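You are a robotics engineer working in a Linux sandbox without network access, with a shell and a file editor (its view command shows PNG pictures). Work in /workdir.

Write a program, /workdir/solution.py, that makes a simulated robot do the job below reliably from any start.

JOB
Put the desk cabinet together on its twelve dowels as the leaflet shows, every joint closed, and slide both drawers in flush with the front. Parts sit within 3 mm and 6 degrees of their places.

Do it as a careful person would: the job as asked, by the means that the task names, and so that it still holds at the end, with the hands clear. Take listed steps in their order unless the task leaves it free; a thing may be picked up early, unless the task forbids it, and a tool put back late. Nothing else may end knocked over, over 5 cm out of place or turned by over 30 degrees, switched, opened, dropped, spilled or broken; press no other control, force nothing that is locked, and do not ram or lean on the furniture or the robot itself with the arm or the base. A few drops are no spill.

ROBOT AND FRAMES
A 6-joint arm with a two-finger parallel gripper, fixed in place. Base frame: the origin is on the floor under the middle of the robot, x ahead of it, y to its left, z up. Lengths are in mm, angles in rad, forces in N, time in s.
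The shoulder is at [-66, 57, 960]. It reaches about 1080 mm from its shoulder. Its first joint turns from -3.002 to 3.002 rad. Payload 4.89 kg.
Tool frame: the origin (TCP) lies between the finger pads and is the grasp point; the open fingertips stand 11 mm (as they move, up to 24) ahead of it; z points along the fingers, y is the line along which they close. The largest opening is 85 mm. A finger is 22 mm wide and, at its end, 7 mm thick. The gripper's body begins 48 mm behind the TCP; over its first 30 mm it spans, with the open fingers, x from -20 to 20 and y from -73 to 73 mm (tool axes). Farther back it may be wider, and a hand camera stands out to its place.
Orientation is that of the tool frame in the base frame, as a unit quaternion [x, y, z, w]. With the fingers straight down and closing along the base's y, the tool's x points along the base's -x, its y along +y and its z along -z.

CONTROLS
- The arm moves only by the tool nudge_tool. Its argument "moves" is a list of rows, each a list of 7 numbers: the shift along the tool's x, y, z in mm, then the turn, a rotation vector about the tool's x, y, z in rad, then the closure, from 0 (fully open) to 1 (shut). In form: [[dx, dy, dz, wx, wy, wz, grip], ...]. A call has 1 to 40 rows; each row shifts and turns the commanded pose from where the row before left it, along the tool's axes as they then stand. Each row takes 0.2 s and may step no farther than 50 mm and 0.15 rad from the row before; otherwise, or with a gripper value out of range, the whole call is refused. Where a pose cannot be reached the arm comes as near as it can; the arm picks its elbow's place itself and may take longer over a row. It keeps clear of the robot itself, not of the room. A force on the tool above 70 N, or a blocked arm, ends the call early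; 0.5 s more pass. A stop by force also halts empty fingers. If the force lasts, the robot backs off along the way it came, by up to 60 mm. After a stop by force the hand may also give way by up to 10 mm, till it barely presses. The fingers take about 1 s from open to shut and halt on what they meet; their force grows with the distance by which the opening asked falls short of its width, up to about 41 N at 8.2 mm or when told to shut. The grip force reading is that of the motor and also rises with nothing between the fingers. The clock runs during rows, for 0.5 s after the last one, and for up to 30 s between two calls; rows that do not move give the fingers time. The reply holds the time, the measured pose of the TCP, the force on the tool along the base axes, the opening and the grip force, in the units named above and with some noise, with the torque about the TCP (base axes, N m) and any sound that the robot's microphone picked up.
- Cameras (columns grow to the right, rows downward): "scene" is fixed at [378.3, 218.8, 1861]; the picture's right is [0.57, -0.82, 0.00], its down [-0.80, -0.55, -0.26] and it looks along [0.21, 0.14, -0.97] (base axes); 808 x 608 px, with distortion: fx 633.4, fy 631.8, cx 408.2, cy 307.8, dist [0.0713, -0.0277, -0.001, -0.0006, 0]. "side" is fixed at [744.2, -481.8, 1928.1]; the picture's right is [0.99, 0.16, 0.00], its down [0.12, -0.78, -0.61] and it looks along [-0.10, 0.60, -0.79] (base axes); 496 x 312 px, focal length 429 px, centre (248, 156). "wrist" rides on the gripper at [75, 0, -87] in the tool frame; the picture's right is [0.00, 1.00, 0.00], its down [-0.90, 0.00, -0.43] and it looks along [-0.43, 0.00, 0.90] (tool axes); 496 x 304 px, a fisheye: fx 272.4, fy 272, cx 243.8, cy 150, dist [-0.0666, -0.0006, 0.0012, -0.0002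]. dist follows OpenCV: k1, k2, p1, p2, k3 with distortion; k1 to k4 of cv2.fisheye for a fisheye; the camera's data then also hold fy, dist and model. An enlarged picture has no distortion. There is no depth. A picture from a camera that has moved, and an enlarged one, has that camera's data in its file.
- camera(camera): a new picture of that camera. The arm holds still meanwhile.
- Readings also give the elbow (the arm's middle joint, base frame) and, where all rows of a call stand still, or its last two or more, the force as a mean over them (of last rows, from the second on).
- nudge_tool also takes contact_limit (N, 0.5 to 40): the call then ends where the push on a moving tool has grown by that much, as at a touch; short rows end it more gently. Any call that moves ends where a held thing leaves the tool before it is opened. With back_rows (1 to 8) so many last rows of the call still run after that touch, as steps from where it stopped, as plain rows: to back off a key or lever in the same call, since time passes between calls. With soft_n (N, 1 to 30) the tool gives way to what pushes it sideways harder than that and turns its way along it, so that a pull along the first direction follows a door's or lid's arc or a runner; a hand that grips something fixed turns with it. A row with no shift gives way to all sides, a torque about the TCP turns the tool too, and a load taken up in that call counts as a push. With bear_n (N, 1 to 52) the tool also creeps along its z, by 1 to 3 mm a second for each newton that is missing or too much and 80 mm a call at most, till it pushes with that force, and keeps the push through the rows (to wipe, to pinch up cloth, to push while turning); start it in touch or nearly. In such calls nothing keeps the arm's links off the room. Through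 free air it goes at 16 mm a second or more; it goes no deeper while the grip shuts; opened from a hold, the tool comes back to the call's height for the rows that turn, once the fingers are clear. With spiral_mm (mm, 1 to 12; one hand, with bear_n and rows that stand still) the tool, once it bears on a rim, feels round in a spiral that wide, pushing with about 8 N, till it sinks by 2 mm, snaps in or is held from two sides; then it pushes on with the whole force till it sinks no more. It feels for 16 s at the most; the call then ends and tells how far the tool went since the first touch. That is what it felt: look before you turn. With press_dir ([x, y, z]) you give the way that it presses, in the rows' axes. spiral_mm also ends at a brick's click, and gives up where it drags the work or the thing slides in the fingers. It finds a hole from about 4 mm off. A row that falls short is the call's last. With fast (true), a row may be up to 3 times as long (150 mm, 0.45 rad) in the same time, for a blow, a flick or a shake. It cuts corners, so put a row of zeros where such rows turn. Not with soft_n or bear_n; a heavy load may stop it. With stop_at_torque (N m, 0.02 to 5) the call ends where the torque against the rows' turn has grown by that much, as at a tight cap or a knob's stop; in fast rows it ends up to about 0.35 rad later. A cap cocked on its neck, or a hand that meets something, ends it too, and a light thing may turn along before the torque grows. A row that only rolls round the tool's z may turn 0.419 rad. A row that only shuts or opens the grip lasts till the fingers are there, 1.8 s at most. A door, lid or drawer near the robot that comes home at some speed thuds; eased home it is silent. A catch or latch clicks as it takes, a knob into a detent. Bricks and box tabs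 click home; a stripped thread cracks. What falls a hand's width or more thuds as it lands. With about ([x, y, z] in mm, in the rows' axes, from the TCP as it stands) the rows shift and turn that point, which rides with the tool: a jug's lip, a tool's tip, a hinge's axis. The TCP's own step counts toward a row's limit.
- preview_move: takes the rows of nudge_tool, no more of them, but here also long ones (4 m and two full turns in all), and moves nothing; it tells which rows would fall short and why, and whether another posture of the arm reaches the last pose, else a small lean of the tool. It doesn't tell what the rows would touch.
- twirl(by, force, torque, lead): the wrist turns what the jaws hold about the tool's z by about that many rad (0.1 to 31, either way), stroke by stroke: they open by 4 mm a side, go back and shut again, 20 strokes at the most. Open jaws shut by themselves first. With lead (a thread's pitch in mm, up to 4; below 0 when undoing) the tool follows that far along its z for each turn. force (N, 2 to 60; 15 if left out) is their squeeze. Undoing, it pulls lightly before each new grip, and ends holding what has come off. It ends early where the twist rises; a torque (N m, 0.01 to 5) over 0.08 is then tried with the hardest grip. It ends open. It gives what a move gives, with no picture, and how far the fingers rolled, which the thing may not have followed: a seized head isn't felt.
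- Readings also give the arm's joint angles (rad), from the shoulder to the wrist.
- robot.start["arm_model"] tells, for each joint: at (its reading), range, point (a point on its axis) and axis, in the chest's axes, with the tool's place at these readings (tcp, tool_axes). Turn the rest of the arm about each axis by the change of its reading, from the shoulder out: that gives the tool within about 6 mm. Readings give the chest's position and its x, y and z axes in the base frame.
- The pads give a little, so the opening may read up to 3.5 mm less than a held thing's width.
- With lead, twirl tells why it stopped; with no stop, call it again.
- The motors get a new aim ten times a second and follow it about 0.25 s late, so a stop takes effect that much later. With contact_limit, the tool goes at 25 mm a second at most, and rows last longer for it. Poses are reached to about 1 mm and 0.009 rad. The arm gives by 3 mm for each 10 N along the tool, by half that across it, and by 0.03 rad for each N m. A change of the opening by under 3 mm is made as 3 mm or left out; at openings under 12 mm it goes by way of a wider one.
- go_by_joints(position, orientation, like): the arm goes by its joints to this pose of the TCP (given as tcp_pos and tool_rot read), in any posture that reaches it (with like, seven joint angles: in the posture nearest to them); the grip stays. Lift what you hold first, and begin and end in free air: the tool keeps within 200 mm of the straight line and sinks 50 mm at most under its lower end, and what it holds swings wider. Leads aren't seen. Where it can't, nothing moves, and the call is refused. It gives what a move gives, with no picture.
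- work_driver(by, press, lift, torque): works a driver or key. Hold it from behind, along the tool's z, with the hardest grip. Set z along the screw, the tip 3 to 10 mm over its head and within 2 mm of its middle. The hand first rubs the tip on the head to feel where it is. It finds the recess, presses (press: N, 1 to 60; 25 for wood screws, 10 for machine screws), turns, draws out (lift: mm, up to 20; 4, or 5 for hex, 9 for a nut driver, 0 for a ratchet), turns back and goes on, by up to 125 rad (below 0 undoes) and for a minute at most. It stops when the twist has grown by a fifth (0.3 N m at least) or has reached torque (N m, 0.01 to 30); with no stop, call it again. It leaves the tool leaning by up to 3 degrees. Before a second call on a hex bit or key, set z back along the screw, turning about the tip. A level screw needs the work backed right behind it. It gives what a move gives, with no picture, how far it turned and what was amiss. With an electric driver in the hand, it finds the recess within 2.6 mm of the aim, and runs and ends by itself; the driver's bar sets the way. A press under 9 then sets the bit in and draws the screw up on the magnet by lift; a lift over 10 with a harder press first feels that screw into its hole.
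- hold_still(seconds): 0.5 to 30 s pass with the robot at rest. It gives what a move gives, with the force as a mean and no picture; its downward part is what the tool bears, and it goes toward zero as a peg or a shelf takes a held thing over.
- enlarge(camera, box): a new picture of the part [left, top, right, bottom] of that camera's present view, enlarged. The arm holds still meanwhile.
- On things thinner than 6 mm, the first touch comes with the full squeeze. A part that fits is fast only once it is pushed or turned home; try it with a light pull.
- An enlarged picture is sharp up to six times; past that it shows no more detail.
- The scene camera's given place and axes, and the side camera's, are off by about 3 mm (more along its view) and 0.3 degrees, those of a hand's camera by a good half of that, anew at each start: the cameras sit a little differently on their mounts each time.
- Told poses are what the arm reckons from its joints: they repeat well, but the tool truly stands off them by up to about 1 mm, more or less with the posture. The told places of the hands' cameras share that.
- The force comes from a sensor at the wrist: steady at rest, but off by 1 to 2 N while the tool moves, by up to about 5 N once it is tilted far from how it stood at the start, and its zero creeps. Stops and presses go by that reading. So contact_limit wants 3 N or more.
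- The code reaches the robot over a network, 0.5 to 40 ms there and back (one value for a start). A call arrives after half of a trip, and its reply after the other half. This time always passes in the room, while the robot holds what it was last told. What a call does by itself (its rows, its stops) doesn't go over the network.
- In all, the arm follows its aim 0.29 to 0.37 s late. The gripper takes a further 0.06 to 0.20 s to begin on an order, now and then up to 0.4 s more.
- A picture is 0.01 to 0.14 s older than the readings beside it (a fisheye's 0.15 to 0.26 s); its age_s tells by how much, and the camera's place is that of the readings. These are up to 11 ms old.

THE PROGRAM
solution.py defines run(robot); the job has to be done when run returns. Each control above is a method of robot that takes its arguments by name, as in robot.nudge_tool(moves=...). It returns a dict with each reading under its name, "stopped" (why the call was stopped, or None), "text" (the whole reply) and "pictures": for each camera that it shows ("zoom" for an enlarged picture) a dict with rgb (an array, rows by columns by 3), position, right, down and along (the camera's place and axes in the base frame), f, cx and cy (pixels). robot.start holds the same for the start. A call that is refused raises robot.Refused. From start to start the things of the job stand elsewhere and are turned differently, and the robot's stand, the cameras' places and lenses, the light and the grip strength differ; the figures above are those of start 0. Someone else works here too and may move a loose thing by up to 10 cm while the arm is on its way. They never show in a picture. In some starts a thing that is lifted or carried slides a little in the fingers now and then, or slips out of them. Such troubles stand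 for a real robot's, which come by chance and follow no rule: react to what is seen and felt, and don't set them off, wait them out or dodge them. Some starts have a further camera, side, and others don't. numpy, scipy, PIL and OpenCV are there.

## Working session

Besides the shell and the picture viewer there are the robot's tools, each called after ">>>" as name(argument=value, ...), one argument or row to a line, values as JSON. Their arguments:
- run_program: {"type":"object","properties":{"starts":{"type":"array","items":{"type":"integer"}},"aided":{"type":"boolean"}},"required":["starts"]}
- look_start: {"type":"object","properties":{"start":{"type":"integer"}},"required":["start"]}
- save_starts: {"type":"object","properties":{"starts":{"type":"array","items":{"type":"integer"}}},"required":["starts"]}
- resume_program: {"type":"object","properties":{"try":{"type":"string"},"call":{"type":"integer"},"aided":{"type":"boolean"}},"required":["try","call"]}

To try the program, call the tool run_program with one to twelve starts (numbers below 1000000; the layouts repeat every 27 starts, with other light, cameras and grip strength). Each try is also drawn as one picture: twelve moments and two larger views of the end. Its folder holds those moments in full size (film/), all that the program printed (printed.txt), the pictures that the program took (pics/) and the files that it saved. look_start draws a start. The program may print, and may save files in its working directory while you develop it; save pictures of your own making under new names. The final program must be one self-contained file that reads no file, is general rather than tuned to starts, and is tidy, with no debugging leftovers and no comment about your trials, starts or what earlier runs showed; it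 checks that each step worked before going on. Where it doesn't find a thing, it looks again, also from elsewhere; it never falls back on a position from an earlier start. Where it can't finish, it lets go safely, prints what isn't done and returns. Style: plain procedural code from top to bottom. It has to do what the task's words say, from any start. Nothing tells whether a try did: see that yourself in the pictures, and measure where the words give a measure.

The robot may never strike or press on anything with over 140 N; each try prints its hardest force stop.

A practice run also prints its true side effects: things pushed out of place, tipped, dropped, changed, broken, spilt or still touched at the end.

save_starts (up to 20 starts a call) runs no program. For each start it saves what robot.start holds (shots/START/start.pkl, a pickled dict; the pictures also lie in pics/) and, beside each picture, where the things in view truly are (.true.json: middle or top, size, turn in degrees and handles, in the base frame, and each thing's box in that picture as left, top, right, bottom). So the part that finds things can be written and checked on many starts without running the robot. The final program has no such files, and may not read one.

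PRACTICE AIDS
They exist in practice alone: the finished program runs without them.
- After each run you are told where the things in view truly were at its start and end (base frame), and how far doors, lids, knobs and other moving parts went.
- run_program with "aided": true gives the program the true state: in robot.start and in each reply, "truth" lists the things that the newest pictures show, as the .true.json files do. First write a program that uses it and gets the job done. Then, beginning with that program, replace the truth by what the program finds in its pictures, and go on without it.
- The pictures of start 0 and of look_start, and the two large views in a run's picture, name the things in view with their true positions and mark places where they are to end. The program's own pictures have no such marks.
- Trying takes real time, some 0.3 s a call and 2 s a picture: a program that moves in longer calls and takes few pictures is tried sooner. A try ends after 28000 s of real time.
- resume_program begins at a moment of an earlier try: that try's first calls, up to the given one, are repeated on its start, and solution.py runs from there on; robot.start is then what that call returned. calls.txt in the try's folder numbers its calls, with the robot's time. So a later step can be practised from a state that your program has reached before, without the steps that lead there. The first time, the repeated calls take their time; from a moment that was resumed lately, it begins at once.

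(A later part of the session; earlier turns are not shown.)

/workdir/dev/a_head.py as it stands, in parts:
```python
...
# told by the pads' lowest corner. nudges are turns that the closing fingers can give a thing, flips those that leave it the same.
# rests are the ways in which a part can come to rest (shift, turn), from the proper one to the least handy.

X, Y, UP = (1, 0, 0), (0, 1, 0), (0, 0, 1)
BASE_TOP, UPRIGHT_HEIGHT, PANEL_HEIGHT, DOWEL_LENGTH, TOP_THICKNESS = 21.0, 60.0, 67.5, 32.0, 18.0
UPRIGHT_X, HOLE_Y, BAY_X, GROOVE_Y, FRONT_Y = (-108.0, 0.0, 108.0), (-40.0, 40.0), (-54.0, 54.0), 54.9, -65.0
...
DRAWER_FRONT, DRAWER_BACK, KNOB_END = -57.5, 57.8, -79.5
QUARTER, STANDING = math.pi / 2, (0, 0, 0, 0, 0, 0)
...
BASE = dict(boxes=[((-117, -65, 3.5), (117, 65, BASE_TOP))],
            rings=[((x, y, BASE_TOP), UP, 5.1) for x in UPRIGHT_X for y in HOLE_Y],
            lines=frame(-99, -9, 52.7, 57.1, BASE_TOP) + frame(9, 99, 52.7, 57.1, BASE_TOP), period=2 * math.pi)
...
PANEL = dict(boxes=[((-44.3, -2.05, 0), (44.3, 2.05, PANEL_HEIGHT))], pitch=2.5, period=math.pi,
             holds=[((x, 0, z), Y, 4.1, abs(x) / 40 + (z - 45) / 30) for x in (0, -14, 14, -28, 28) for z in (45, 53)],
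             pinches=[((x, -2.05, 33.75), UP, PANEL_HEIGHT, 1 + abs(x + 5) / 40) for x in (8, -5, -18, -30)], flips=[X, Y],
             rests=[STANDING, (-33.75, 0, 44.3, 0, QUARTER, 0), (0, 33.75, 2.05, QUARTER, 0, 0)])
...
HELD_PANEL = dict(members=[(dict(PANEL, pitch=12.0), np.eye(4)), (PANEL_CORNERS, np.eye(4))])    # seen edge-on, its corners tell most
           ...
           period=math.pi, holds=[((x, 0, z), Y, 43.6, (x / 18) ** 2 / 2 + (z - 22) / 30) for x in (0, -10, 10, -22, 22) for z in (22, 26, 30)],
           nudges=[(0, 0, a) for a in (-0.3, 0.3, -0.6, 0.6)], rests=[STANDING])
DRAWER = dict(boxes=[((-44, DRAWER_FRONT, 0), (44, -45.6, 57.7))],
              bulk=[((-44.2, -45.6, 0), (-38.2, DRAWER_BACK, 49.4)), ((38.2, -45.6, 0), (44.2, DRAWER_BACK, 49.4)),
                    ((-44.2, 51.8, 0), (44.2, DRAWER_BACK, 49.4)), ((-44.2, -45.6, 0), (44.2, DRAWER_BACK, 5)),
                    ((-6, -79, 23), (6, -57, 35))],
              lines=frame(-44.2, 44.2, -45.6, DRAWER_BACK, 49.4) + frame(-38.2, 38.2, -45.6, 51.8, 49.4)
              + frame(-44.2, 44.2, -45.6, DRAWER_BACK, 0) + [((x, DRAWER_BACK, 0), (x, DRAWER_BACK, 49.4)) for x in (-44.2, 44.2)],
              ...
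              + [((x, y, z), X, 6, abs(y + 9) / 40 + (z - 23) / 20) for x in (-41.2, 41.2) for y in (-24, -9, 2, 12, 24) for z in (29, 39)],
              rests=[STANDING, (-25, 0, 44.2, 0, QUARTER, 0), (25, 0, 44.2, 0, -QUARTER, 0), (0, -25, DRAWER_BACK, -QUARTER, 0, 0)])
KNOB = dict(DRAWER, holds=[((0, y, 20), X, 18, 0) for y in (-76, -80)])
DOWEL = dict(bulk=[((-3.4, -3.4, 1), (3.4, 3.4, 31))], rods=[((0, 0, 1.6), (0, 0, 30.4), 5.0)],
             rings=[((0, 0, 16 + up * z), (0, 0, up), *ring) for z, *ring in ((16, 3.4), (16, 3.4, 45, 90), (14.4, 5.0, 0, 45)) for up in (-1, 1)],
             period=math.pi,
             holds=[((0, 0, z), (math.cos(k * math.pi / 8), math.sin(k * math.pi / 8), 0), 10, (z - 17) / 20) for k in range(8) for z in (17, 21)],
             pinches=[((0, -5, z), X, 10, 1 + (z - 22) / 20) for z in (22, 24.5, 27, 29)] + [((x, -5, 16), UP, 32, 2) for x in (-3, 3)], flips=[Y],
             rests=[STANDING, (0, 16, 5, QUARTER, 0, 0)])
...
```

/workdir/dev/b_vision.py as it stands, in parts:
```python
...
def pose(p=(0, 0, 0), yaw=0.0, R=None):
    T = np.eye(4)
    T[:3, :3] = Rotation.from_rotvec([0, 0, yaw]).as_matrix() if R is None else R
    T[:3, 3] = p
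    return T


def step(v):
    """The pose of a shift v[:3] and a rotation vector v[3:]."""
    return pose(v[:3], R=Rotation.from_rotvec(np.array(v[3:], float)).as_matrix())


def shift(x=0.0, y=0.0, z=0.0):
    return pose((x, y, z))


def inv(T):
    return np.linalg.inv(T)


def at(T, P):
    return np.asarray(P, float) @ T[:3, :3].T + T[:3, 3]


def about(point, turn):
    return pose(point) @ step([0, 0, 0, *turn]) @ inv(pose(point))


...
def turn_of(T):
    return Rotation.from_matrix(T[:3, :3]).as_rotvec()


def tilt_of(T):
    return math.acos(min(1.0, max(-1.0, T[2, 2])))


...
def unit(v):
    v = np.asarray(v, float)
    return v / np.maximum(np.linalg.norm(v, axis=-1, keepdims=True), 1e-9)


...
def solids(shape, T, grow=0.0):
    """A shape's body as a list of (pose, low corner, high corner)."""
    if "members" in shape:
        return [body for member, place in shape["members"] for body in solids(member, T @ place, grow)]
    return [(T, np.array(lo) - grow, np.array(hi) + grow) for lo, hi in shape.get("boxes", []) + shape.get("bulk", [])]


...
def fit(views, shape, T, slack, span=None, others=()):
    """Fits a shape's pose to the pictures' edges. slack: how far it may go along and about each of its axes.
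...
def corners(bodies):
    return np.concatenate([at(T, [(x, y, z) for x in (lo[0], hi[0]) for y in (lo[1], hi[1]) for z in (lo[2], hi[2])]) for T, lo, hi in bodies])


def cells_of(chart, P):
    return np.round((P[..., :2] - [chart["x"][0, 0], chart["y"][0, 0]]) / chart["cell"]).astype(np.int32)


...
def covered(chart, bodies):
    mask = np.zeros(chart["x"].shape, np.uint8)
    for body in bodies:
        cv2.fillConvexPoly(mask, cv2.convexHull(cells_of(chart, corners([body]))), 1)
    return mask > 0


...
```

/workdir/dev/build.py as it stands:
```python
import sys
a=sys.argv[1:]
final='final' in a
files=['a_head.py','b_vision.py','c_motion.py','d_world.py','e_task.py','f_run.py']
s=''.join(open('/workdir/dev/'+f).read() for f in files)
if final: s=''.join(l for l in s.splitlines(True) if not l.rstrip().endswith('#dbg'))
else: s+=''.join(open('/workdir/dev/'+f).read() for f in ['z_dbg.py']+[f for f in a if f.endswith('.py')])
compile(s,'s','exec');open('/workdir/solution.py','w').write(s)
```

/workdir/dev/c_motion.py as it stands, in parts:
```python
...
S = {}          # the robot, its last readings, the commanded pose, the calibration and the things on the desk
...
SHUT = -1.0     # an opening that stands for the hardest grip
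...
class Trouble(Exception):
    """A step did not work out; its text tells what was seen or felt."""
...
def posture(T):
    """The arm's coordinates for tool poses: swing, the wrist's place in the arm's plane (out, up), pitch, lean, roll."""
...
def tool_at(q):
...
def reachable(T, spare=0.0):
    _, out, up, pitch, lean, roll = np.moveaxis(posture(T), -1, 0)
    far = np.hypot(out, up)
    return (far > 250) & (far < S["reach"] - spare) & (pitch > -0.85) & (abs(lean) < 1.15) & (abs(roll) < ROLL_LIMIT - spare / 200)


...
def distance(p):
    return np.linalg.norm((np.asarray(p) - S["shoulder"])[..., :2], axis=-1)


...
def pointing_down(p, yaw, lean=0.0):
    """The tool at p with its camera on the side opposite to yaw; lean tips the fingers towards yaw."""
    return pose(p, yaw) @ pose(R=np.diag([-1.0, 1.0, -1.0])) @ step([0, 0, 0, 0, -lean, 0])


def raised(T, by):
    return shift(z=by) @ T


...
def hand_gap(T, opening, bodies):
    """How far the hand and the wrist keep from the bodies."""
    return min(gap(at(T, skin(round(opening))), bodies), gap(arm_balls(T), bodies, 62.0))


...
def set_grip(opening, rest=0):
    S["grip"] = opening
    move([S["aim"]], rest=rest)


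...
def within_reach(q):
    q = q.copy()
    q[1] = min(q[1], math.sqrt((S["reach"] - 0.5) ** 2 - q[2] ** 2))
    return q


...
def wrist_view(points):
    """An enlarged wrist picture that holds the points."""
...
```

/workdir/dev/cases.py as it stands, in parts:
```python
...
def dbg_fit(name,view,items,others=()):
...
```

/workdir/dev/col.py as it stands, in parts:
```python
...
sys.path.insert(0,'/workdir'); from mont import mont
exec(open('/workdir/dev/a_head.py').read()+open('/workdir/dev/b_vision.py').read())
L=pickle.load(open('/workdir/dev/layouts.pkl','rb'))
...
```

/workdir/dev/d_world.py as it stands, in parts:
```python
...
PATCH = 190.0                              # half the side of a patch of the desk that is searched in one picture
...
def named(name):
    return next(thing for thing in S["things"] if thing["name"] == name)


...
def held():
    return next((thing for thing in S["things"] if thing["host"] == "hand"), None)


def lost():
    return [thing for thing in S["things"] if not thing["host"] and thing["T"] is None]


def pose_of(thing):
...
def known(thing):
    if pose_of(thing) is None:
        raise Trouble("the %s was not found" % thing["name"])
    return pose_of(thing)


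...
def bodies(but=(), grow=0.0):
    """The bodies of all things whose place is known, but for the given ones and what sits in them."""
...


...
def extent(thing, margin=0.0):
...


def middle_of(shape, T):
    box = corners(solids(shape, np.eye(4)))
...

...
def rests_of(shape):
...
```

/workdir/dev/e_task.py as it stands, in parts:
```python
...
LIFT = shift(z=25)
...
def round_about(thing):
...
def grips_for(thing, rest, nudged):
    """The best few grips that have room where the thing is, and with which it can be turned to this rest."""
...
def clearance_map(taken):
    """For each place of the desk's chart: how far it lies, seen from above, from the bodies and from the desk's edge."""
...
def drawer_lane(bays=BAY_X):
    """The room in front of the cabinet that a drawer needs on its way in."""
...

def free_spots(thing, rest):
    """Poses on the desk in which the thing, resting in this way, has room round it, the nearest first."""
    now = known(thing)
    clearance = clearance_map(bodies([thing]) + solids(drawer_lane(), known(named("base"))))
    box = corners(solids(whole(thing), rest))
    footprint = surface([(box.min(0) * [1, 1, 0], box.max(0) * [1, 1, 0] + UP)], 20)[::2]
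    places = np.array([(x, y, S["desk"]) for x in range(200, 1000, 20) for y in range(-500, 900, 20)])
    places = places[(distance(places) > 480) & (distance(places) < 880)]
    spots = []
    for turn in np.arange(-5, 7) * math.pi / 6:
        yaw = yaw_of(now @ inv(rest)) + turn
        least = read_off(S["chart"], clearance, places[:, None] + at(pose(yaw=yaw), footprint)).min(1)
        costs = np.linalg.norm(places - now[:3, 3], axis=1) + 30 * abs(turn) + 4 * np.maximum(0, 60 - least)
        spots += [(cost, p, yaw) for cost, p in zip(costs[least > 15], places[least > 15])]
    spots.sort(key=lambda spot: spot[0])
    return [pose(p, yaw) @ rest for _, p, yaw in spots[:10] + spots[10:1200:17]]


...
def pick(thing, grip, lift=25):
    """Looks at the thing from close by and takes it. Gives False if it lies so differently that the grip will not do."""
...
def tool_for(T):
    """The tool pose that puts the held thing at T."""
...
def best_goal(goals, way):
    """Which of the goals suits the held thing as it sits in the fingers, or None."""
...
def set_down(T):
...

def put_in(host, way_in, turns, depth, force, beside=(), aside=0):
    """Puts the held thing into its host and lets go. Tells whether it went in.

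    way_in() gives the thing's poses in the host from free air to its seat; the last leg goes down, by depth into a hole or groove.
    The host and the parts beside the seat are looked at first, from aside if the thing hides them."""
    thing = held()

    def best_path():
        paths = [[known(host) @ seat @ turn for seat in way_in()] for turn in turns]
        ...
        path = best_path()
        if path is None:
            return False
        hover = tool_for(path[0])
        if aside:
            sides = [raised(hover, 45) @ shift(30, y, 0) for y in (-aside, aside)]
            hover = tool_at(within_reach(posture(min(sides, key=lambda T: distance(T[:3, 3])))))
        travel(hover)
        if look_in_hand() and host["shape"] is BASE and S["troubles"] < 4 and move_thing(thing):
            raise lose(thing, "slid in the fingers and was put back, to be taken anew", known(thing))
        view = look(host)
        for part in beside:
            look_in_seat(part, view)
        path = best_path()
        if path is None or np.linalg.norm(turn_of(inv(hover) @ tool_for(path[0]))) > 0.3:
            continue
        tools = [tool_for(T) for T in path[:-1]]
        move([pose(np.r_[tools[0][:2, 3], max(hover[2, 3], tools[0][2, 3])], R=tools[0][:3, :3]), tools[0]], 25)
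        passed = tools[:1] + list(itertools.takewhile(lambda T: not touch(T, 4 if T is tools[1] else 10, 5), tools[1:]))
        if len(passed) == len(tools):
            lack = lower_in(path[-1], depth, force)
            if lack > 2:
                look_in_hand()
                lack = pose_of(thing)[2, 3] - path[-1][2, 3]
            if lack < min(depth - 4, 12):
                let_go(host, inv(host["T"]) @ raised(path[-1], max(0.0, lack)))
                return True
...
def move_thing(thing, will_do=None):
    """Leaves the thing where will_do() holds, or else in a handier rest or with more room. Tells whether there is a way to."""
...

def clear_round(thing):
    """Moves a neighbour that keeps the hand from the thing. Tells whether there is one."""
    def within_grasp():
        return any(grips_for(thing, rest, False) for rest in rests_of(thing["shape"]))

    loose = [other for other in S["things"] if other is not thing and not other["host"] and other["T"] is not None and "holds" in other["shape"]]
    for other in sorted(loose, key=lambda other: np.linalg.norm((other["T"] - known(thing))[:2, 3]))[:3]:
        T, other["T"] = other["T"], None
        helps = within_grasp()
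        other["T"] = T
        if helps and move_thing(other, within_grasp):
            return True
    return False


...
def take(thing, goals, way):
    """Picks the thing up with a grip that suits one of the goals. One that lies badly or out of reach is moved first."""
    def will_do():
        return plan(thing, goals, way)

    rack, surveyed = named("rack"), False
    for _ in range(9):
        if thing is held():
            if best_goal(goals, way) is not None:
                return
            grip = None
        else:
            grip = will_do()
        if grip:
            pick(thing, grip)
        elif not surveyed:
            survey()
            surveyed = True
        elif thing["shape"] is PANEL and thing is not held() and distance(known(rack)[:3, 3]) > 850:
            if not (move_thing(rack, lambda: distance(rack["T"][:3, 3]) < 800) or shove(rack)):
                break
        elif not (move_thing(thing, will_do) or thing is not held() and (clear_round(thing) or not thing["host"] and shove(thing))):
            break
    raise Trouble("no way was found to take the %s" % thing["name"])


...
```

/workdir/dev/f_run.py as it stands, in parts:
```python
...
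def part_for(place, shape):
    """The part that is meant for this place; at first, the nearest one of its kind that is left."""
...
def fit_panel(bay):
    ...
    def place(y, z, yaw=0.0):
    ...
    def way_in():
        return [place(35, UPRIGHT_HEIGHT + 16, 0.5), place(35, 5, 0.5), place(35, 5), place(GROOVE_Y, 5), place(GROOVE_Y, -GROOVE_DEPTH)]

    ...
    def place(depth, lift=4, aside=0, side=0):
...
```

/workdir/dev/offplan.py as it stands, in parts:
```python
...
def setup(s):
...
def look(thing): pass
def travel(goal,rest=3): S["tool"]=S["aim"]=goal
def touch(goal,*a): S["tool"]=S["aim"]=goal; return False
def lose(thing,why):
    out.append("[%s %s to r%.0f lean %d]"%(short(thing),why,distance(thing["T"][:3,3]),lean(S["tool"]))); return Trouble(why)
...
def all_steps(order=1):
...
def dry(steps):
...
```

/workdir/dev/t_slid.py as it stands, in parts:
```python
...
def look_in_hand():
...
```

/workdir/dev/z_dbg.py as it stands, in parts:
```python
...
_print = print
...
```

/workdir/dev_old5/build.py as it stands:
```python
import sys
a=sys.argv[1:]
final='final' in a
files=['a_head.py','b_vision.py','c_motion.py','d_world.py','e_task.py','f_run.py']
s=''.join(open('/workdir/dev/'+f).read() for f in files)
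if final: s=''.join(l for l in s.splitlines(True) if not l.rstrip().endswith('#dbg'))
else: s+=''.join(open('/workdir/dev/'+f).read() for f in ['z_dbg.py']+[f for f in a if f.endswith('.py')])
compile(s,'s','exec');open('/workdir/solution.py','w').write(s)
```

```bash
cd /workdir && grep -n "!!!!" runs/02[1-3]*/log.txt | cut -c1-200; nproc; free -g
```

```text
runs/021_start1/log.txt:101:[241] !!!! lower dowel: the dowel 6 slipped in the fingers
runs/021_start1/log.txt:264:[638] !!!! upper dowel: the dowel 8 slipped in the fingers
runs/021_start1/log.txt:484:[1078] !!!! drawer: the teal drawer is not where it was seen
runs/021_start1/log.txt:612:[1214] !!!! The cabinet is together and both drawers are in.
runs/022_start2/log.txt:463:[1002] !!!! drawer: the teal drawer did not go into its bay
runs/022_start2/log.txt:493:[1048] !!!! drawer: the teal drawer did not go into its bay
runs/022_start2/log.txt:637:[1184] !!!! The cabinet is together and both drawers are in.
runs/022_start2/log.txt:638:[1184] !!!! TRUE beech dowel 12 ['24', '77']
runs/022_start2/log.txt:639:[1184] !!!! TRUE cabinet base (0 0 10 y0 t0)
runs/022_start2/log.txt:640:[1184] !!!! TRUE cabinet upright (-108 1 51 y0 t0) (-1 1 51 y0 t0) (108 0 51 y0 t0)
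runs/022_start3/log.txt:542:[1073] !!!! The cabinet is together and both drawers are in.
runs/022_start3/log.txt:543:[1073] !!!! TRUE beech dowel 12 ['24', '77']
runs/022_start3/log.txt:544:[1073] !!!! TRUE cabinet base (0 0 10 y-0 t0)
runs/022_start3/log.txt:545:[1073] !!!! TRUE cabinet upright (-108 -0 51 y1 t0) (0 0 51 y-0 t0) (108 -1 51 y-0 t0)
runs/022_start5/log.txt:190:[455] !!!! back panel: the back panel 1 slipped in the fingers
runs/022_start5/log.txt:523:[1261] !!!! drawer: the teal drawer slipped in the fingers
runs/022_start5/log.txt:609:[1412] !!!! put the rack back: the rack slipped in the fingers
runs/022_start5/log.txt:742:[1524] !!!! check the drawers: the drawers do not stay flush
runs/022_start5/log.txt:768:[1566] !!!! The cabinet is together and both drawers are in.
runs/022_start5/log.txt:769:[1566] !!!! TRUE beech dowel 12 ['24', '77']
runs/022_start5/log.txt:770:[1566] !!!! TRUE cabinet base (0 0 10 y-0 t0)
runs/022_start5/log.txt:771:[1566] !!!! TRUE cabinet upright (108 0 51 y-0 t0) (0 0 51 y-0 t0) (-108 0 51 y-0 t0)
runs/022_start6/log.txt:135:[332] !!!! lower dowel: the arm stopped in row 3: the force on the tool passed its limit at 70 N (the readings are from after the stop); the commanded pose is now the measu
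runs/022_start6/log.txt:886:[1120] !!!! The cabinet is together and both drawers are in.
runs/022_start6/log.txt:887:[1120] !!!! TRUE beech dowel 10 ['24', '25', '77']
runs/022_start6/log.txt:888:[1120] !!!! TRUE cabinet base (0 0 10 y0 t0)
runs/022_start6/log.txt:889:[1120] !!!! TRUE cabinet upright (-108 -0 51 y0 t0) (0 0 51 y0 t0) (108 -0 51 y0 t0)
runs/022_start6/log.txt:890:[1120] !!!! TRUE thin back panel (-54 57 46 y0 t4)
runs/022_start6/log.txt:891:[1120] !!!! TRUE yellow drawer (-55 -19 50 y-1 t0)
runs/023_start0/log.txt:26:[60] !!!! lower dowel: the dowel 9 slipped in the fingers
runs/023_start0/log.txt:83:[196] !!!! lower dowel: the dowel 11 slipped in the fingers
runs/023_start0/log.txt:362:[858] !!!! top: the top is not where it was seen
runs/023_start0/log.txt:378:[906] !!!! top: the top slipped in the fingers
runs/023_start0/log.txt:548:[1178] !!!! The cabinet is together and both drawers are in.
runs/023_start0/log.txt:549:[1178] !!!! TRUE beech dowel 11 ['24', '77']
runs/023_start0/log.txt:550:[1178] !!!! TRUE cabinet base (0 0 10 y1 t0)
runs/023_start0/log.txt:551:[1178] !!!! TRUE cabinet upright (-108 -0 51 y-0 t0) (1 -1 51 y1 t0) (108 1 51 y1 t0)
runs/023_start0/log.txt:552:[1178] !!!! TRUE thin back panel (-53 55 46 y-0 t0)
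runs/023_start10/log.txt:417:[982] !!!! drawer: the teal drawer did not go into its bay
runs/023_start10/log.txt:485:[1060] !!!! The cabinet is together and both drawers are in.
runs/023_start10/log.txt:486:[1060] !!!! TRUE beech dowel 12 ['24', '25', '77']
runs/023_start10/log.txt:487:[1060] !!!! TRUE cabinet base (0 -0 10 y0 t0)
runs/023_start10/log.txt:488:[1060] !!!! TRUE cabinet upright (108 2 51 y-1 t0) (0 1 51 y0 t0) (-108 0 51 y0 t0)
runs/023_start11/log.txt:313:[776] !!!! drawer: the drawer 1 is not where it was seen
runs/023_start11/log.txt:445:[1006] !!!! The cabinet is together and both drawers are in.
runs/023_start11/log.txt:446:[1006] !!!! TRUE beech dowel 12 ['24', '77']
runs/023_start11/log.txt:447:[1006] !!!! TRUE cabinet base (0 -0 10 y-0 t0)
runs/023_start11/log.txt:448:[1006] !!!! TRUE cabinet upright (-108 0 51 y1 t0) (0 -0 51 y1 t0) (108 1 51 y1 t0)
runs/023_start12/log.txt:626:[916] !!!! The cabinet is together and both drawers are in.
runs/023_start12/log.txt:627:[916] !!!! TRUE beech dowel 12 ['24', '77']
runs/023_start12/log.txt:628:[916] !!!! TRUE cabinet base (0 0 10 y0 t0)
runs/023_start12/log.txt:629:[916] !!!! TRUE cabinet upright (-108 0 51 y0 t0) (0 0 51 y0 t0) (108 1 51 y-1 t0)
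runs/023_start13/log.txt:250:[592] !!!! back panel: the back panel 2 stands 5.4 mm proud
runs/023_start13/log.txt:339:[944] !!!! back panel: the back panel 2 was not found
runs/023_start13/log.txt:428:[1260] !!!! back panel: the back panel 2 was not found
runs/023_start13/log.txt:517:[1564] !!!! back panel: the back panel 2 was not found
runs/023_start13/log.txt:605:[1875] !!!! back panel: the back panel 2 was not found
runs/023_start13/log.txt:695:[2197] !!!! back panel: the back panel 2 was not found
runs/023_start13/log.txt:782:[2515] !!!! back panel: the back panel 2 was not found
runs/023_start13/log.txt:869:[2826] !!!! Not done: back panel, back panel, upper dowel, upper dowel, upper dowel, upper dowel, upper dowel, upper dowel, top, drawer, drawer, put the rack back, check t
runs/023_start13/log.txt:870:[2826] !!!! TRUE beech dowel 12 ['22', '24']
runs/023_start13/log.txt:871:[2826] !!!! TRUE cabinet base (0 0 10 y-0 t0)
runs/023_start13/log.txt:872:[2826] !!!! TRUE cabinet upright (-108 -0 51 y2 t0) (2 -1 51 y-0 t3) (109 0 51 y-0 t0)
runs/023_start4/log.txt:449:[1002] !!!! The cabinet is together and both drawers are in.
runs/023_start4/log.txt:450:[1002] !!!! TRUE beech dowel 12 ['24', '77']
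runs/023_start4/log.txt:451:[1002] !!!! TRUE cabinet base (-0 -0 10 y-1 t0)
runs/023_start4/log.txt:452:[1002] !!!! TRUE cabinet upright (-108 1 51 y-1 t0) (0 1 51 y-1 t0) (109 1 51 y-1 t0)
runs/023_start7/log.txt:411:[879] !!!! The cabinet is together and both drawers are in.
runs/023_start7/log.txt:412:[879] !!!! TRUE beech dowel 12 ['24', '77']
runs/023_start7/log.txt:413:[879] !!!! TRUE cabinet base (0 0 10 y-0 t0)
runs/023_start7/log.txt:414:[879] !!!! TRUE cabinet upright (-109 -1 51 y1 t0) (0 0 51 y1 t0) (108 -0 51 y1 t0)
runs/023_start8/log.txt:394:[870] !!!! The cabinet is together and both drawers are in.
runs/023_start8/log.txt:395:[870] !!!! TRUE beech dowel 12 ['24', '77']
runs/023_start8/log.txt:396:[870] !!!! TRUE cabinet base (-0 -0 10 y1 t0)
runs/023_start8/log.txt:397:[870] !!!! TRUE cabinet upright (-108 -1 51 y1 t0) (1 1 51 y-0 t0) (108 0 51 y1 t0)
runs/023_start9/log.txt:219:[539] !!!! back panel: the back panel 1 is not in its place
runs/023_start9/log.txt:532:[1258] !!!! drawer: the teal drawer did not go into its bay
runs/023_start9/log.txt:604:[1362] !!!! The cabinet is together and both drawers are in.
runs/023_start9/log.txt:605:[1362] !!!! TRUE beech dowel 12 ['24', '77']
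runs/023_start9/log.txt:606:[1362] !!!! TRUE cabinet base (0 0 10 y-0 t0)
runs/023_start9/log.txt:607:[1362] !!!! TRUE cabinet upright (109 1 51 y-0 t0) (-1 1 51 y-0 t0) (-108 0 51 y-0 t0)
2
               total        used        free      shared  buff/cache   available
Mem:               3           0           3           0           0           3
Swap:              0           0           0
```

```bash
cd /workdir && rm -rf dev_old6 && cp -r dev dev_old6 && python3 - <<'EOF'
import re
def sub(path, old, new):
    s=open(path).read()
    assert s.count(old)==1,(path,old,s.count(old))
    open(path,'w').write(s.replace(old,new))

# --- squaring a panel that slid
sub('dev/e_task.py','''def put_in(host, way_in,''','''def stand_anew(T):
    """Stands the held panel on the flat at T and grips it again, so that only its place along its length is left to be seen."""
    panel = held()
    if not touch(tool_for(raised(T, -14)), 3, 2) or pose_of(panel)[2, 3] > T[2, 3] + 20:
        raise Trouble("the %s found no flat to stand on" % panel["name"])
    dbg("  stands at", round(pose_of(panel)[2, 3] - T[2, 3], 1)) #dbg
    set_grip(14, 2)
    move([raised(S["aim"], (T @ panel["grip"]["hold"] - S["aim"])[2, 3])], 4)
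    set_grip(SHUT, 1)
    panel["seat"] = inv(S["tool"]) @ T
    move([raised(S["aim"], 4)], rest=3)
    view = wrist_view(extent(panel, 14))
    seen, score, _ = fit([view], HELD_PANEL, pose_of(panel), [2, 0.3, 0.3, 0.004, 0.004, 0.004], (14, 0, 0, 0, 0, 0), bodies([panel]))
    dbg("  stood anew", (inv(pose_of(panel)) @ seen)[:3, 3], 1000 * turn_of(inv(pose_of(panel)) @ seen), round(score, 2)) #dbg
    dbg_fit("anew", view, [(HELD_PANEL, seen)], bodies([panel])) #dbg
    if score > 0.45:
        panel["seat"] = inv(view["tool"]) @ seen


def put_in(host, way_in,''')
sub('dev/e_task.py','''        if look_in_hand() and host["shape"] is BASE and S["troubles"] < 4 and move_thing(thing):
            raise lose(thing, "slid in the fingers and was put back, to be taken anew", known(thing))
        view = look(host)''','''        in_doubt = look_in_hand()
        view = look(host)''')
sub('dev/e_task.py','''        tools = [tool_for(T) for T in path[:-1]]
        move([pose(np.r_[tools[0][:2, 3], max(hover[2, 3], tools[0][2, 3])], R=tools[0][:3, :3]), tools[0]], 25)
''','''        first = tool_for(path[0])
        move([pose(np.r_[first[:2, 3], max(hover[2, 3], first[2, 3])], R=first[:3, :3]), first], 25)
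        if in_doubt and host["shape"] is BASE:
            stand_anew(raised(path[1], host["T"][2, 3] + BASE_TOP - path[1][2, 3]))
        tools = [tool_for(T) for T in path[:-1]]
''')
sub('dev/f_run.py','''[place(35, UPRIGHT_HEIGHT + 16, 0.5), place(35, 5, 0.5), place(35, 5), place(GROOVE_Y, 5)''','''[place(24, UPRIGHT_HEIGHT + 16, 0.62), place(24, 5, 0.62), place(24, 5), place(GROOVE_Y, 5)''')

# --- tipping out
sub('dev/a_head.py','''from the proper one to the least handy.
''','''from the proper one to the least handy.
# tips are turns that spill what has fallen into it.
''')
sub('dev/a_head.py','''rests=[STANDING])
DRAWER''','''rests=[STANDING], tips=[(0, -0.9, 0), (0, 0.9, 0)])
DRAWER''')
sub('dev/a_head.py','''(0, -25, DRAWER_BACK, -QUARTER, 0, 0)])
KNOB''','''(0, -25, DRAWER_BACK, -QUARTER, 0, 0)],
              tips=[(0, -2.05, 0), (0, 2.05, 0), (-2.05, 0, 0), (2.05, 0, 0)])
KNOB''')
sub('dev/e_task.py','''def clear_round(thing):
    """Moves a neighbour that keeps the hand from the thing. Tells whether there is one."""
    def within_grasp():
        return any(grips_for(thing, rest, False) for rest in rests_of(thing["shape"]))

    loose = [other for other in S["things"] if other is not thing and not other["host"] and other["T"] is not None and "holds" in other["shape"]]
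    for other in sorted(loose, key=lambda other: np.linalg.norm((other["T"] - known(thing))[:2, 3]))[:3]:
        T, other["T"] = other["T"], None
        helps = within_grasp()
        other["T"] = T
        if helps and move_thing(other, within_grasp):
            return True
    return False
''','''def within_grasp(thing):
    return any(grips_for(thing, rest, False) for rest in rests_of(thing["shape"]))


def neighbours(thing, having):
    """The other things on the desk whose shapes have that entry."""
    return [other for other in S["things"] if other is not thing and not other["host"] and other["T"] is not None and having in other["shape"]]


def clear_round(thing):
    """Moves a neighbour that keeps the hand from the thing. Tells whether there is one."""
    for other in sorted(neighbours(thing, "holds"), key=lambda other: np.linalg.norm((other["T"] - known(thing))[:2, 3]))[:3]:
        T, other["T"] = other["T"], None
        helps = within_grasp(thing)
        other["T"] = T
        if helps and move_thing(other, lambda: within_grasp(thing)):
            return True
    return False


def tray_under(thing):
    """The drawer or top into which the thing has fallen beyond the fingers' grasp, or may have, if it is seen nowhere. Else None."""
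    if thing["host"] or thing["shape"] is DRAWER or "holds" not in thing["shape"]:
        return None
    if thing["T"] is None:
        points, margin = thing["trail"], 0.6 * PATCH
    else:
        points, margin = middle_of(thing["shape"], thing["T"])[None], 0.0
    trays = []
    for tray in neighbours(thing, "tips") if points is not None else []:
        box = corners(solids(tray["shape"], np.eye(4), margin))[:, :2]
        inside = at(inv(tray["T"]), points)[:, :2]
        if ((inside > box.min(0)) & (inside < box.max(0))).all(1).any() and (tray["shape"] is DRAWER or not margin):
            trays.append(tray)
    return trays[S["troubles"] % len(trays)] if trays and (thing["T"] is None or not within_grasp(thing)) else None


def tip_out(thing, tray):
    """Tips the thing out of the tray, low over a free part of the desk, and puts the tray back."""
    def tipped_poses():
        lies = [step([0, 0, 0, *turn]) for turn in tray["shape"]["tips"]]
        lies = [raised(lie, 14 - corners(solids(tray["shape"], lie))[:, 2].min()) for lie in lies]
        return [T for lie in lies for T in free_spots(tray, lie, solids(tray["shape"], tray["T"], 30))]

    trail = thing["trail"] if thing["T"] is None else tray["T"][None, :3, 3]
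    if thing["T"] is not None:
        thing.update(host=tray["name"], seat=inv(tray["T"]) @ thing["T"])
    try:
        take(tray, tipped_poses(), LIFT)
    finally:
        thing.update(host=None, T=None, meant=None, trail=trail)
    poses = tipped_poses()
    best = best_goal(poses, LIFT)
    if best is None:
        raise Trouble("the %s cannot be tipped" % tray["name"])
    tipped, level = poses[best], pointing_down((0, 0, 0), 0)
    dbg("tip out", tray["name"], "at", tipped[:3, 3], "lean %.0f" % math.degrees(math.pi - tilt_of(tool_for(tipped)))) #dbg
    thing["trail"] = np.concatenate([tipped[None, :3, 3] * [1, 1, 0] + [0, 0, S["desk"]], trail])
    back = unit(np.cross(tipped[:3, 2], UP)) * tilt_of(tipped)
    stages = [about(middle_of(tray["shape"], tipped), back * share) @ tipped for share in np.linspace(0.6, 0, 7)]
    stages = [raised(T, S["desk"] + 14 - corners(solids(tray["shape"], T))[:, 2].min()) for T in stages]
    travel(tool_for(raised(stages[0], 30)))
    move([tool_for(T) for T in stages], 15, rest=5)
    move([tool_at(within_reach(posture(raised(S["aim"], 70))))], 15, rest=5)
    set_down(tray["T"])
    survey()
''')
sub('dev/e_task.py','''    tipped, level = poses[best], pointing_down((0, 0, 0), 0)
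''','''    tipped = poses[best]
''')
sub('dev/e_task.py','''def free_spots(thing, rest):
    """Poses on the desk in which the thing, resting in this way, has room round it, the nearest first."""
    now = known(thing)
    clearance = clearance_map(bodies([thing]) + solids(drawer_lane(), known(named("base"))))''','''def free_spots(thing, rest, taken=()):
    """Poses on the desk in which the thing, resting in this way, has room round it, the nearest first."""
    now = known(thing)
    clearance = clearance_map(bodies([thing]) + solids(drawer_lane(), known(named("base"))) + list(taken))''')
sub('dev/e_task.py','''    rack, surveyed = named("rack"), False
    for _ in range(9):
        if thing is held():
            if best_goal(goals, way) is not None:
                return
            grip = None
        else:
            grip = will_do()
        if grip:
            pick(thing, grip)
        elif not surveyed:
            survey()
            surveyed = True
''','''    rack, surveyed = named("rack"), False
    for _ in range(9):
        if thing is held() and best_goal(goals, way) is not None:
            return
        tray = tray_under(thing)
        grip = None if tray or thing is held() else will_do()
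        if grip:
            pick(thing, grip)
        elif tray:
            tip_out(thing, tray)
        elif not surveyed:
            survey()
            surveyed = True
''')
EOF
cat > dev/offtip.py <<'EOF'
"""Offline: a dowel or panel lies in a drawer; does the planner find a way to tip it out?"""
import sys
args=sys.argv[1:]; __name__="x"
exec(open('/workdir/dev/offplan.py').read())
kind=args[0]
def survey():
    for t in lost():
        p=t["trail"][0]; t["T"]=pose(p)@rests_of(t["shape"])[-1]
def dbg(*a):
    if a[0]=="tip out": out.append("TIP %s %s"%(np.round(a[3]),a[4]))
_mv=move
def move(poses,*a,**k):
    if held() and len(poses)==7:
        out.append("reach %s gap %.0f"%(reachable(np.array(poses)).all(),min(hand_gap(T,12,round_about(held())) for T in poses)))
    return _mv(poses,*a,**k)
for s in map(int,args[1:]):
  for dn in ("drawer 1","drawer 2") if kind!="top" else ("top",):
    rng=np.random.default_rng(s)
    setup(s); out=[]; st=all_steps(1)
    k,shape,rest=dict(dowel=(2,DOWEL,1),top=(2,DOWEL,1),panel=(11,PANEL,2))[kind]
    dry(st[:k]); out=[]
    thing=part_for(("dowel",0.0,-40.0,False) if shape is DOWEL else ("panel",-54.0),shape)
    D=named(dn)["T"]
    if kind=="top": T=D@pose((30,0,18),QUARTER)@rests_of(shape)[rest]
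    elif shape is DOWEL: T=D@shift(32,10,5)@rests_of(shape)[rest]
    else: T=D@shift(0,15,32)@step([0,0,0,0.6,0,0])@pose(yaw=QUARTER)@rests_of(shape)[rest]
    out.append("[r%.0f]"%distance(D[:3,3]))
    thing.update(host=None,T=T)
    t0=time.time(); dry([st[k]]); _print(kind,s,dn,"%.0fs"%(time.time()-t0)," ".join(out),flush=True)
EOF
sed -i 's/def lose(thing,why):/def lose(thing,why,meant=None):/' dev/offplan.py
python3 dev/build.py && cd dev && (timeout 500 python3 offtip.py dowel 0 1 2 3 4 5 6 > /tmp/a.txt 2>&1 & timeout 500 python3 offplan.py 1 0 1 2 3 4 5 6 7 8 9 10 11 12 13 > /tmp/b.txt 2>&1; wait; cat /tmp/a.txt /tmp/b.txt | cut -c1-400)
```

```text
dowel 0 drawer 1 3s [r929] drawer 1(0 r8) -> desk r868 rest0 lean 0; drawer 1(60 r5) TIP [320. 760. 820.] lean 57 reach True gap 39 -> desk r868 rest0 lean 60; d11(60p r3) -> base lean 30;
dowel 0 drawer 2 2s [r994] drawer 2(20 r8) -> desk r861 rest0 lean 20; drawer 2(60 r5) TIP [300. 740. 820.] lean 57 reach True gap 30 -> desk r861 rest0 lean 60; d11(60p r3) -> base lean 30;
dowel 1 drawer 1 2s [r1012] drawer 1(20 r8) -> desk r837 rest0 lean 20; drawer 1(60 r5) TIP [360. 700. 820.] lean 57 reach True gap 53 -> desk r837 rest0 lean 60; d11(60p r3) -> base lean 30;
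dowel 1 drawer 2 2s [r903] drawer 2(60 r5) TIP [300. 800. 820.] lean 57 reach True gap 62 -> desk r903 rest0 lean 60; d11(50p r6) -> base lean 40;
dowel 2 drawer 1 1s [r894] drawer 1(60 r5) TIP [420. 540. 820.] lean 57 reach True gap 40 -> desk r894 rest0 lean 60; d9(50p r3) -> base lean 40;
dowel 2 drawer 2 2s [r1064] drawer 2(40 r8) -> desk r788 rest0 lean 40; drawer 2(60 r5) TIP [300. 640. 820.] lean 57 reach True gap 36 -> desk r788 rest0 lean 60; d9(60p r5) -> base lean 30;
dowel 3 drawer 1 1s [r949] drawer 1(60 r5) TIP [300. 740. 820.] lean 57 reach True gap 59 -> desk r949 rest0 lean 60; d10(60p r3) -> base lean 30;
dowel 3 drawer 2 1s [r990] drawer 2(60 r4) TIP [280. 660. 820.] lean 57 reach True gap 47 -> desk r990 rest0 lean 60; d10(60p r5) -> base lean 30;
dowel 4 drawer 1 3s [r911] drawer 1(0 r8) -> desk r869 rest0 lean 0; drawer 1(60 r5) TIP [220. 800. 820.] lean 57 reach True gap 29 -> desk r869 rest0 lean 60; d11(50p r4) -> base lean 40;
dowel 4 drawer 2 3s [r777] drawer 2(0 r8) -> desk r772 rest0 lean 0; drawer 2(60 r5) TIP [240. 800. 820.] lean 57 reach True gap 43 -> desk r772 rest0 lean 60; d11(50p r4) -> base lean 40;
dowel 5 drawer 1 2s [r980] drawer 1(10 r8) -> desk r680 rest0 lean 10; drawer 1(60 r5) TIP [320. 660. 820.] lean 57 reach True gap 55 -> desk r680 rest0 lean 60; d11(60p r3) -> base lean 30;
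dowel 5 drawer 2 2s [r1023] drawer 2(20 r7) -> desk r691 rest0 lean 20; drawer 2(60 r5) TIP [380. 620. 820.] lean 57 reach True gap 50 -> desk r691 rest0 lean 60; d11(50p r3) -> base lean 40;
dowel 6 drawer 1 2s [r1046] drawer 1(30 r4) -> desk r878 rest0 lean 30; drawer 1(60 r5) TIP [360. 640. 820.] lean 57 reach True gap 49 -> desk r878 rest0 lean 60; d10(60p r3) -> base lean 30;
dowel 6 drawer 2 2s [r902] drawer 2(60 r5) TIP [300. 740. 820.] lean 57 reach True gap 60 -> desk r902 rest0 lean 60; d10(60p r3) -> base lean 30;
0 12s d12(10 r4) -> base lean 10; d6(10 r4) -> base lean 10; u3(0 r8) u3(0 r8) SLIDE [-45. -60.] 0 n7; u2(0 r8) u1(20 r8) -> base lean 20; p2(0 r8) p1(0 r8) top(10 r7) -> base lean 10; drawer 1(0 r3) drawer 2(10 r8) -> desk r866 rest0 lean 10; drawer 2(0 r3) [5s]
1 9s u1(0 r8) u2(0 r8) u3(0 r8) p2(0 r8) p1(10 r8) -> base lean 10; top(0 r8) drawer 1(20 r8) -> desk r864 rest0 lean 20; drawer 1(0 r3) drawer 2(0 r3)
2 6s u2(0 r8) u3(0 r8) u1(40 r8) -> base lean 40; p2(0 r8) p1(0 r8) top(0 r8) drawer 1(0 r3) drawer 2(40 r8) -> desk r861 rest0 lean 40; drawer 2(0 r3)
3 7s u2(0 r8) u3(0 r8) u1(0 r8) p2(10 r8) -> base lean 10; p1(10 r8) -> base lean 10; top(0 r8) drawer 1(0 r3) drawer 2(20 r8) -> desk r879 rest0 lean 20; drawer 2(0 r3)
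4 12s u1(0 r8) u3(0 r8) u2(10 r8) -> base lean 10; p2(0 r8) p1(0 r8) top(0 r8) drawer 1(0 r6) -> desk r869 rest0 lean 0; drawer 1(10 r3) [6s] drawer 2(0 r3)
5 9s u1(0 r8) u2(0 r8) u3(0 r8) u1(0 r8) SLIDE [-105.  -75.] 0 n10; p2(0 r8) p1(10 r8) -> base lean 10; top(0 r8) drawer 1(10 r3) drawer 2(20 r7) -> desk r868 rest0 lean 20; drawer 2(0 r3)
6 12s d12(10 r3) -> base lean 10; u1(0 r8) u2(0 r8) u3(0 r8) u1(0 r8) SLIDE [ -60. -135.] -78 n14; p2(0 r8) p1(0 r8) top(10 r7) -> base lean 10; drawer 1(30 r6) -> desk r871 rest0 lean 30; drawer 1(10 r3) [5s] drawer 2(0 r3)
7 7s d6(10 r4) -> base lean 10; u1(0 r8) u2(0 r8) u3(10 r8) -> base lean 10; p2(10 r8) -> base lean 10; p1(10 r8) -> base lean 10; d1(10 r4) -> base lean 10; top(0 r8) drawer 1(30 r7) -> desk r809 rest0 lean 30; drawer 1(0 r3) drawer 2(10 r3)
8 12s u3(0 r8) u2(0 r8) u1(0 r8) p2(0 r8) p1(0 r8) top(0 r8) drawer 1(10 r8) -> desk r864 rest0 lean 10; drawer 1(10 r3) [7s] drawer 2(0 r3)
9 11s u1(0 r8) u3(0 r8) u2(10 r8) -> base lean 10; u1(0 r8) SLIDE [-30.   0.] 0 n5; p2(0 r8) p1(0 r8) top(30 r7) -> base lean 30; drawer 1(10 r8) -> desk r757 rest0 lean 10; drawer 1(0 r3) drawer 2(0 r3)
10 10s u3(0 r8) u1(0 r8) u2(0 r8) u3(0 r8) SLIDE [-30. -60.] 28 n7; p2(0 r8) p1(0 r8) top(0 r8) drawer 1(30 r8) -> desk r690 rest0 lean 30; drawer 1(0 r3) drawer 2(0 r3)
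11 12s u1(0 r8) u2(0 r8) u3(0 r8) p2(0 r8) p1(0 r8) top(0 r8) drawer 2(0 r8) -> desk r707 rest0 lean 0; drawer 1(20 r8) -> desk r862 rest0 lean 20; drawer 1(0 r3) [6s] drawer 2(0 r3)
12 11s u3(0 r8) u1(0 r8) u2(0 r8) u3(0 r8) SLIDE [-15.   0.] -7 n4; p2(10 r8) -> base lean 10; p1(40 r8) -> base lean 40; top(0 r8) drawer 1(0 r3) drawer 2(30 r7) -> desk r860 rest0 lean 30; drawer 2(0 r3)
13 9s u3(0 r8) u1(0 r8) u2(0 r8) p2(20 r7) -> base lean 20; p1(40 r3) -> base lean 40; top(0 r8) drawer 1(30 r8) -> desk r840 rest0 lean 30; drawer 1(0 r3) drawer 2(0 r3)
```

```bash
cd /workdir && cat dev/plan_draw.py; cat > /tmp/dd.py <<'EOF'
import sys
__name__="x"
exec(open('/workdir/dev/offplan.py').read())
ims=[]
for s in (0,1,2,5,8,13):
    setup(s)
    ch=S["chart"]; im=np.zeros(ch["desk"].shape+(3,),np.uint8); im[ch["desk"]]=(60,120,60)
    for t in S["things"]:
        if not t["host"]:
            im[covered(ch,solids(t["shape"],t["T"]))]=dict(base=(255,255,255),leaflet=(120,120,120),top=(200,160,100)).get(t["name"],(255,200,0) if "drawer" in t["name"] else (150,150,255))
    c=cells_of(ch,np.array([60.,0,0]))
    for r in (500,700,880): cv2.circle(im,(int(c[0]),int(c[1])),int(r/2.5),(255,0,0),1)
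    ims.append(im[::-1])
cv2.imwrite('/workdir/pics/a.png',np.concatenate([np.concatenate(ims[:3],1),np.concatenate(ims[3:],1)])[...,::-1])
EOF
python3 /tmp/dd.py
```

```text
import pickle, sys, numpy as np, cv2, math
exec(open('/workdir/dev/a_head.py').read()+open('/workdir/dev/b_vision.py').read())
L=pickle.load(open('/workdir/dev/layouts.pkl','rb'))
print([n for n,T in L[0]])
K=0.42
def px(p): return (int((950-p[1])*K), int((1300-p[0])*K))
tiles=[]
for s in sorted(L):
    im=np.full((int(1000*K),int(1400*K),3),255,np.uint8)
    for r in (920,800): cv2.circle(im,px((60,0)),int(r*K),(200,200,200),1)
    for n,T in L[s]:
        sh={'leaf':LEAFLET,'top':TOP,'base':BASE,'draw':DRAWER,'hold':HOLDER,'dowe':HOLDER,'rack':RACK,'up':UPRIGHT}[n[:4] if n[:4]!='top' else 'top']
        bs=sh.get('boxes',[])+sh.get('bulk',[])
        if sh is LEAFLET: bs=bs[:1]+bs[-1:]
        if sh is RACK: bs=bs+[((-44,y-2,0),(44,y+2,1)) for y in (-25,25)]
        col={'base':(0,0,255),'top':(120,120,120),'draw':(0,160,200)}.get(n[:4],(0,0,0))
        for lo,hi in bs:
            cv2.polylines(im,[np.array([px(p) for p in at(T,[(lo[0],lo[1],0),(hi[0],lo[1],0),(hi[0],hi[1],0),(lo[0],hi[1],0)])])],True,col,1,cv2.LINE_AA)
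        if sh is BASE:
            cv2.polylines(im,[np.array([px(p) for p in at(T,[(-100,-65,0),(-100,-210,0),(100,-210,0),(100,-65,0)])])],False,(255,150,150),1,cv2.LINE_AA)
    cv2.putText(im,str(s),(5,20),0,0.7,(0,0,0),2); cv2.rectangle(im,(0,0),im.shape[1::-1],(0,0,0),1)
    tiles.append(im)
tiles.append(tiles[0]*0+255)
cv2.imwrite('/workdir/pics/a.png',np.vstack([np.hstack(tiles[i:i+3]) for i in range(0,15,3)]))
```

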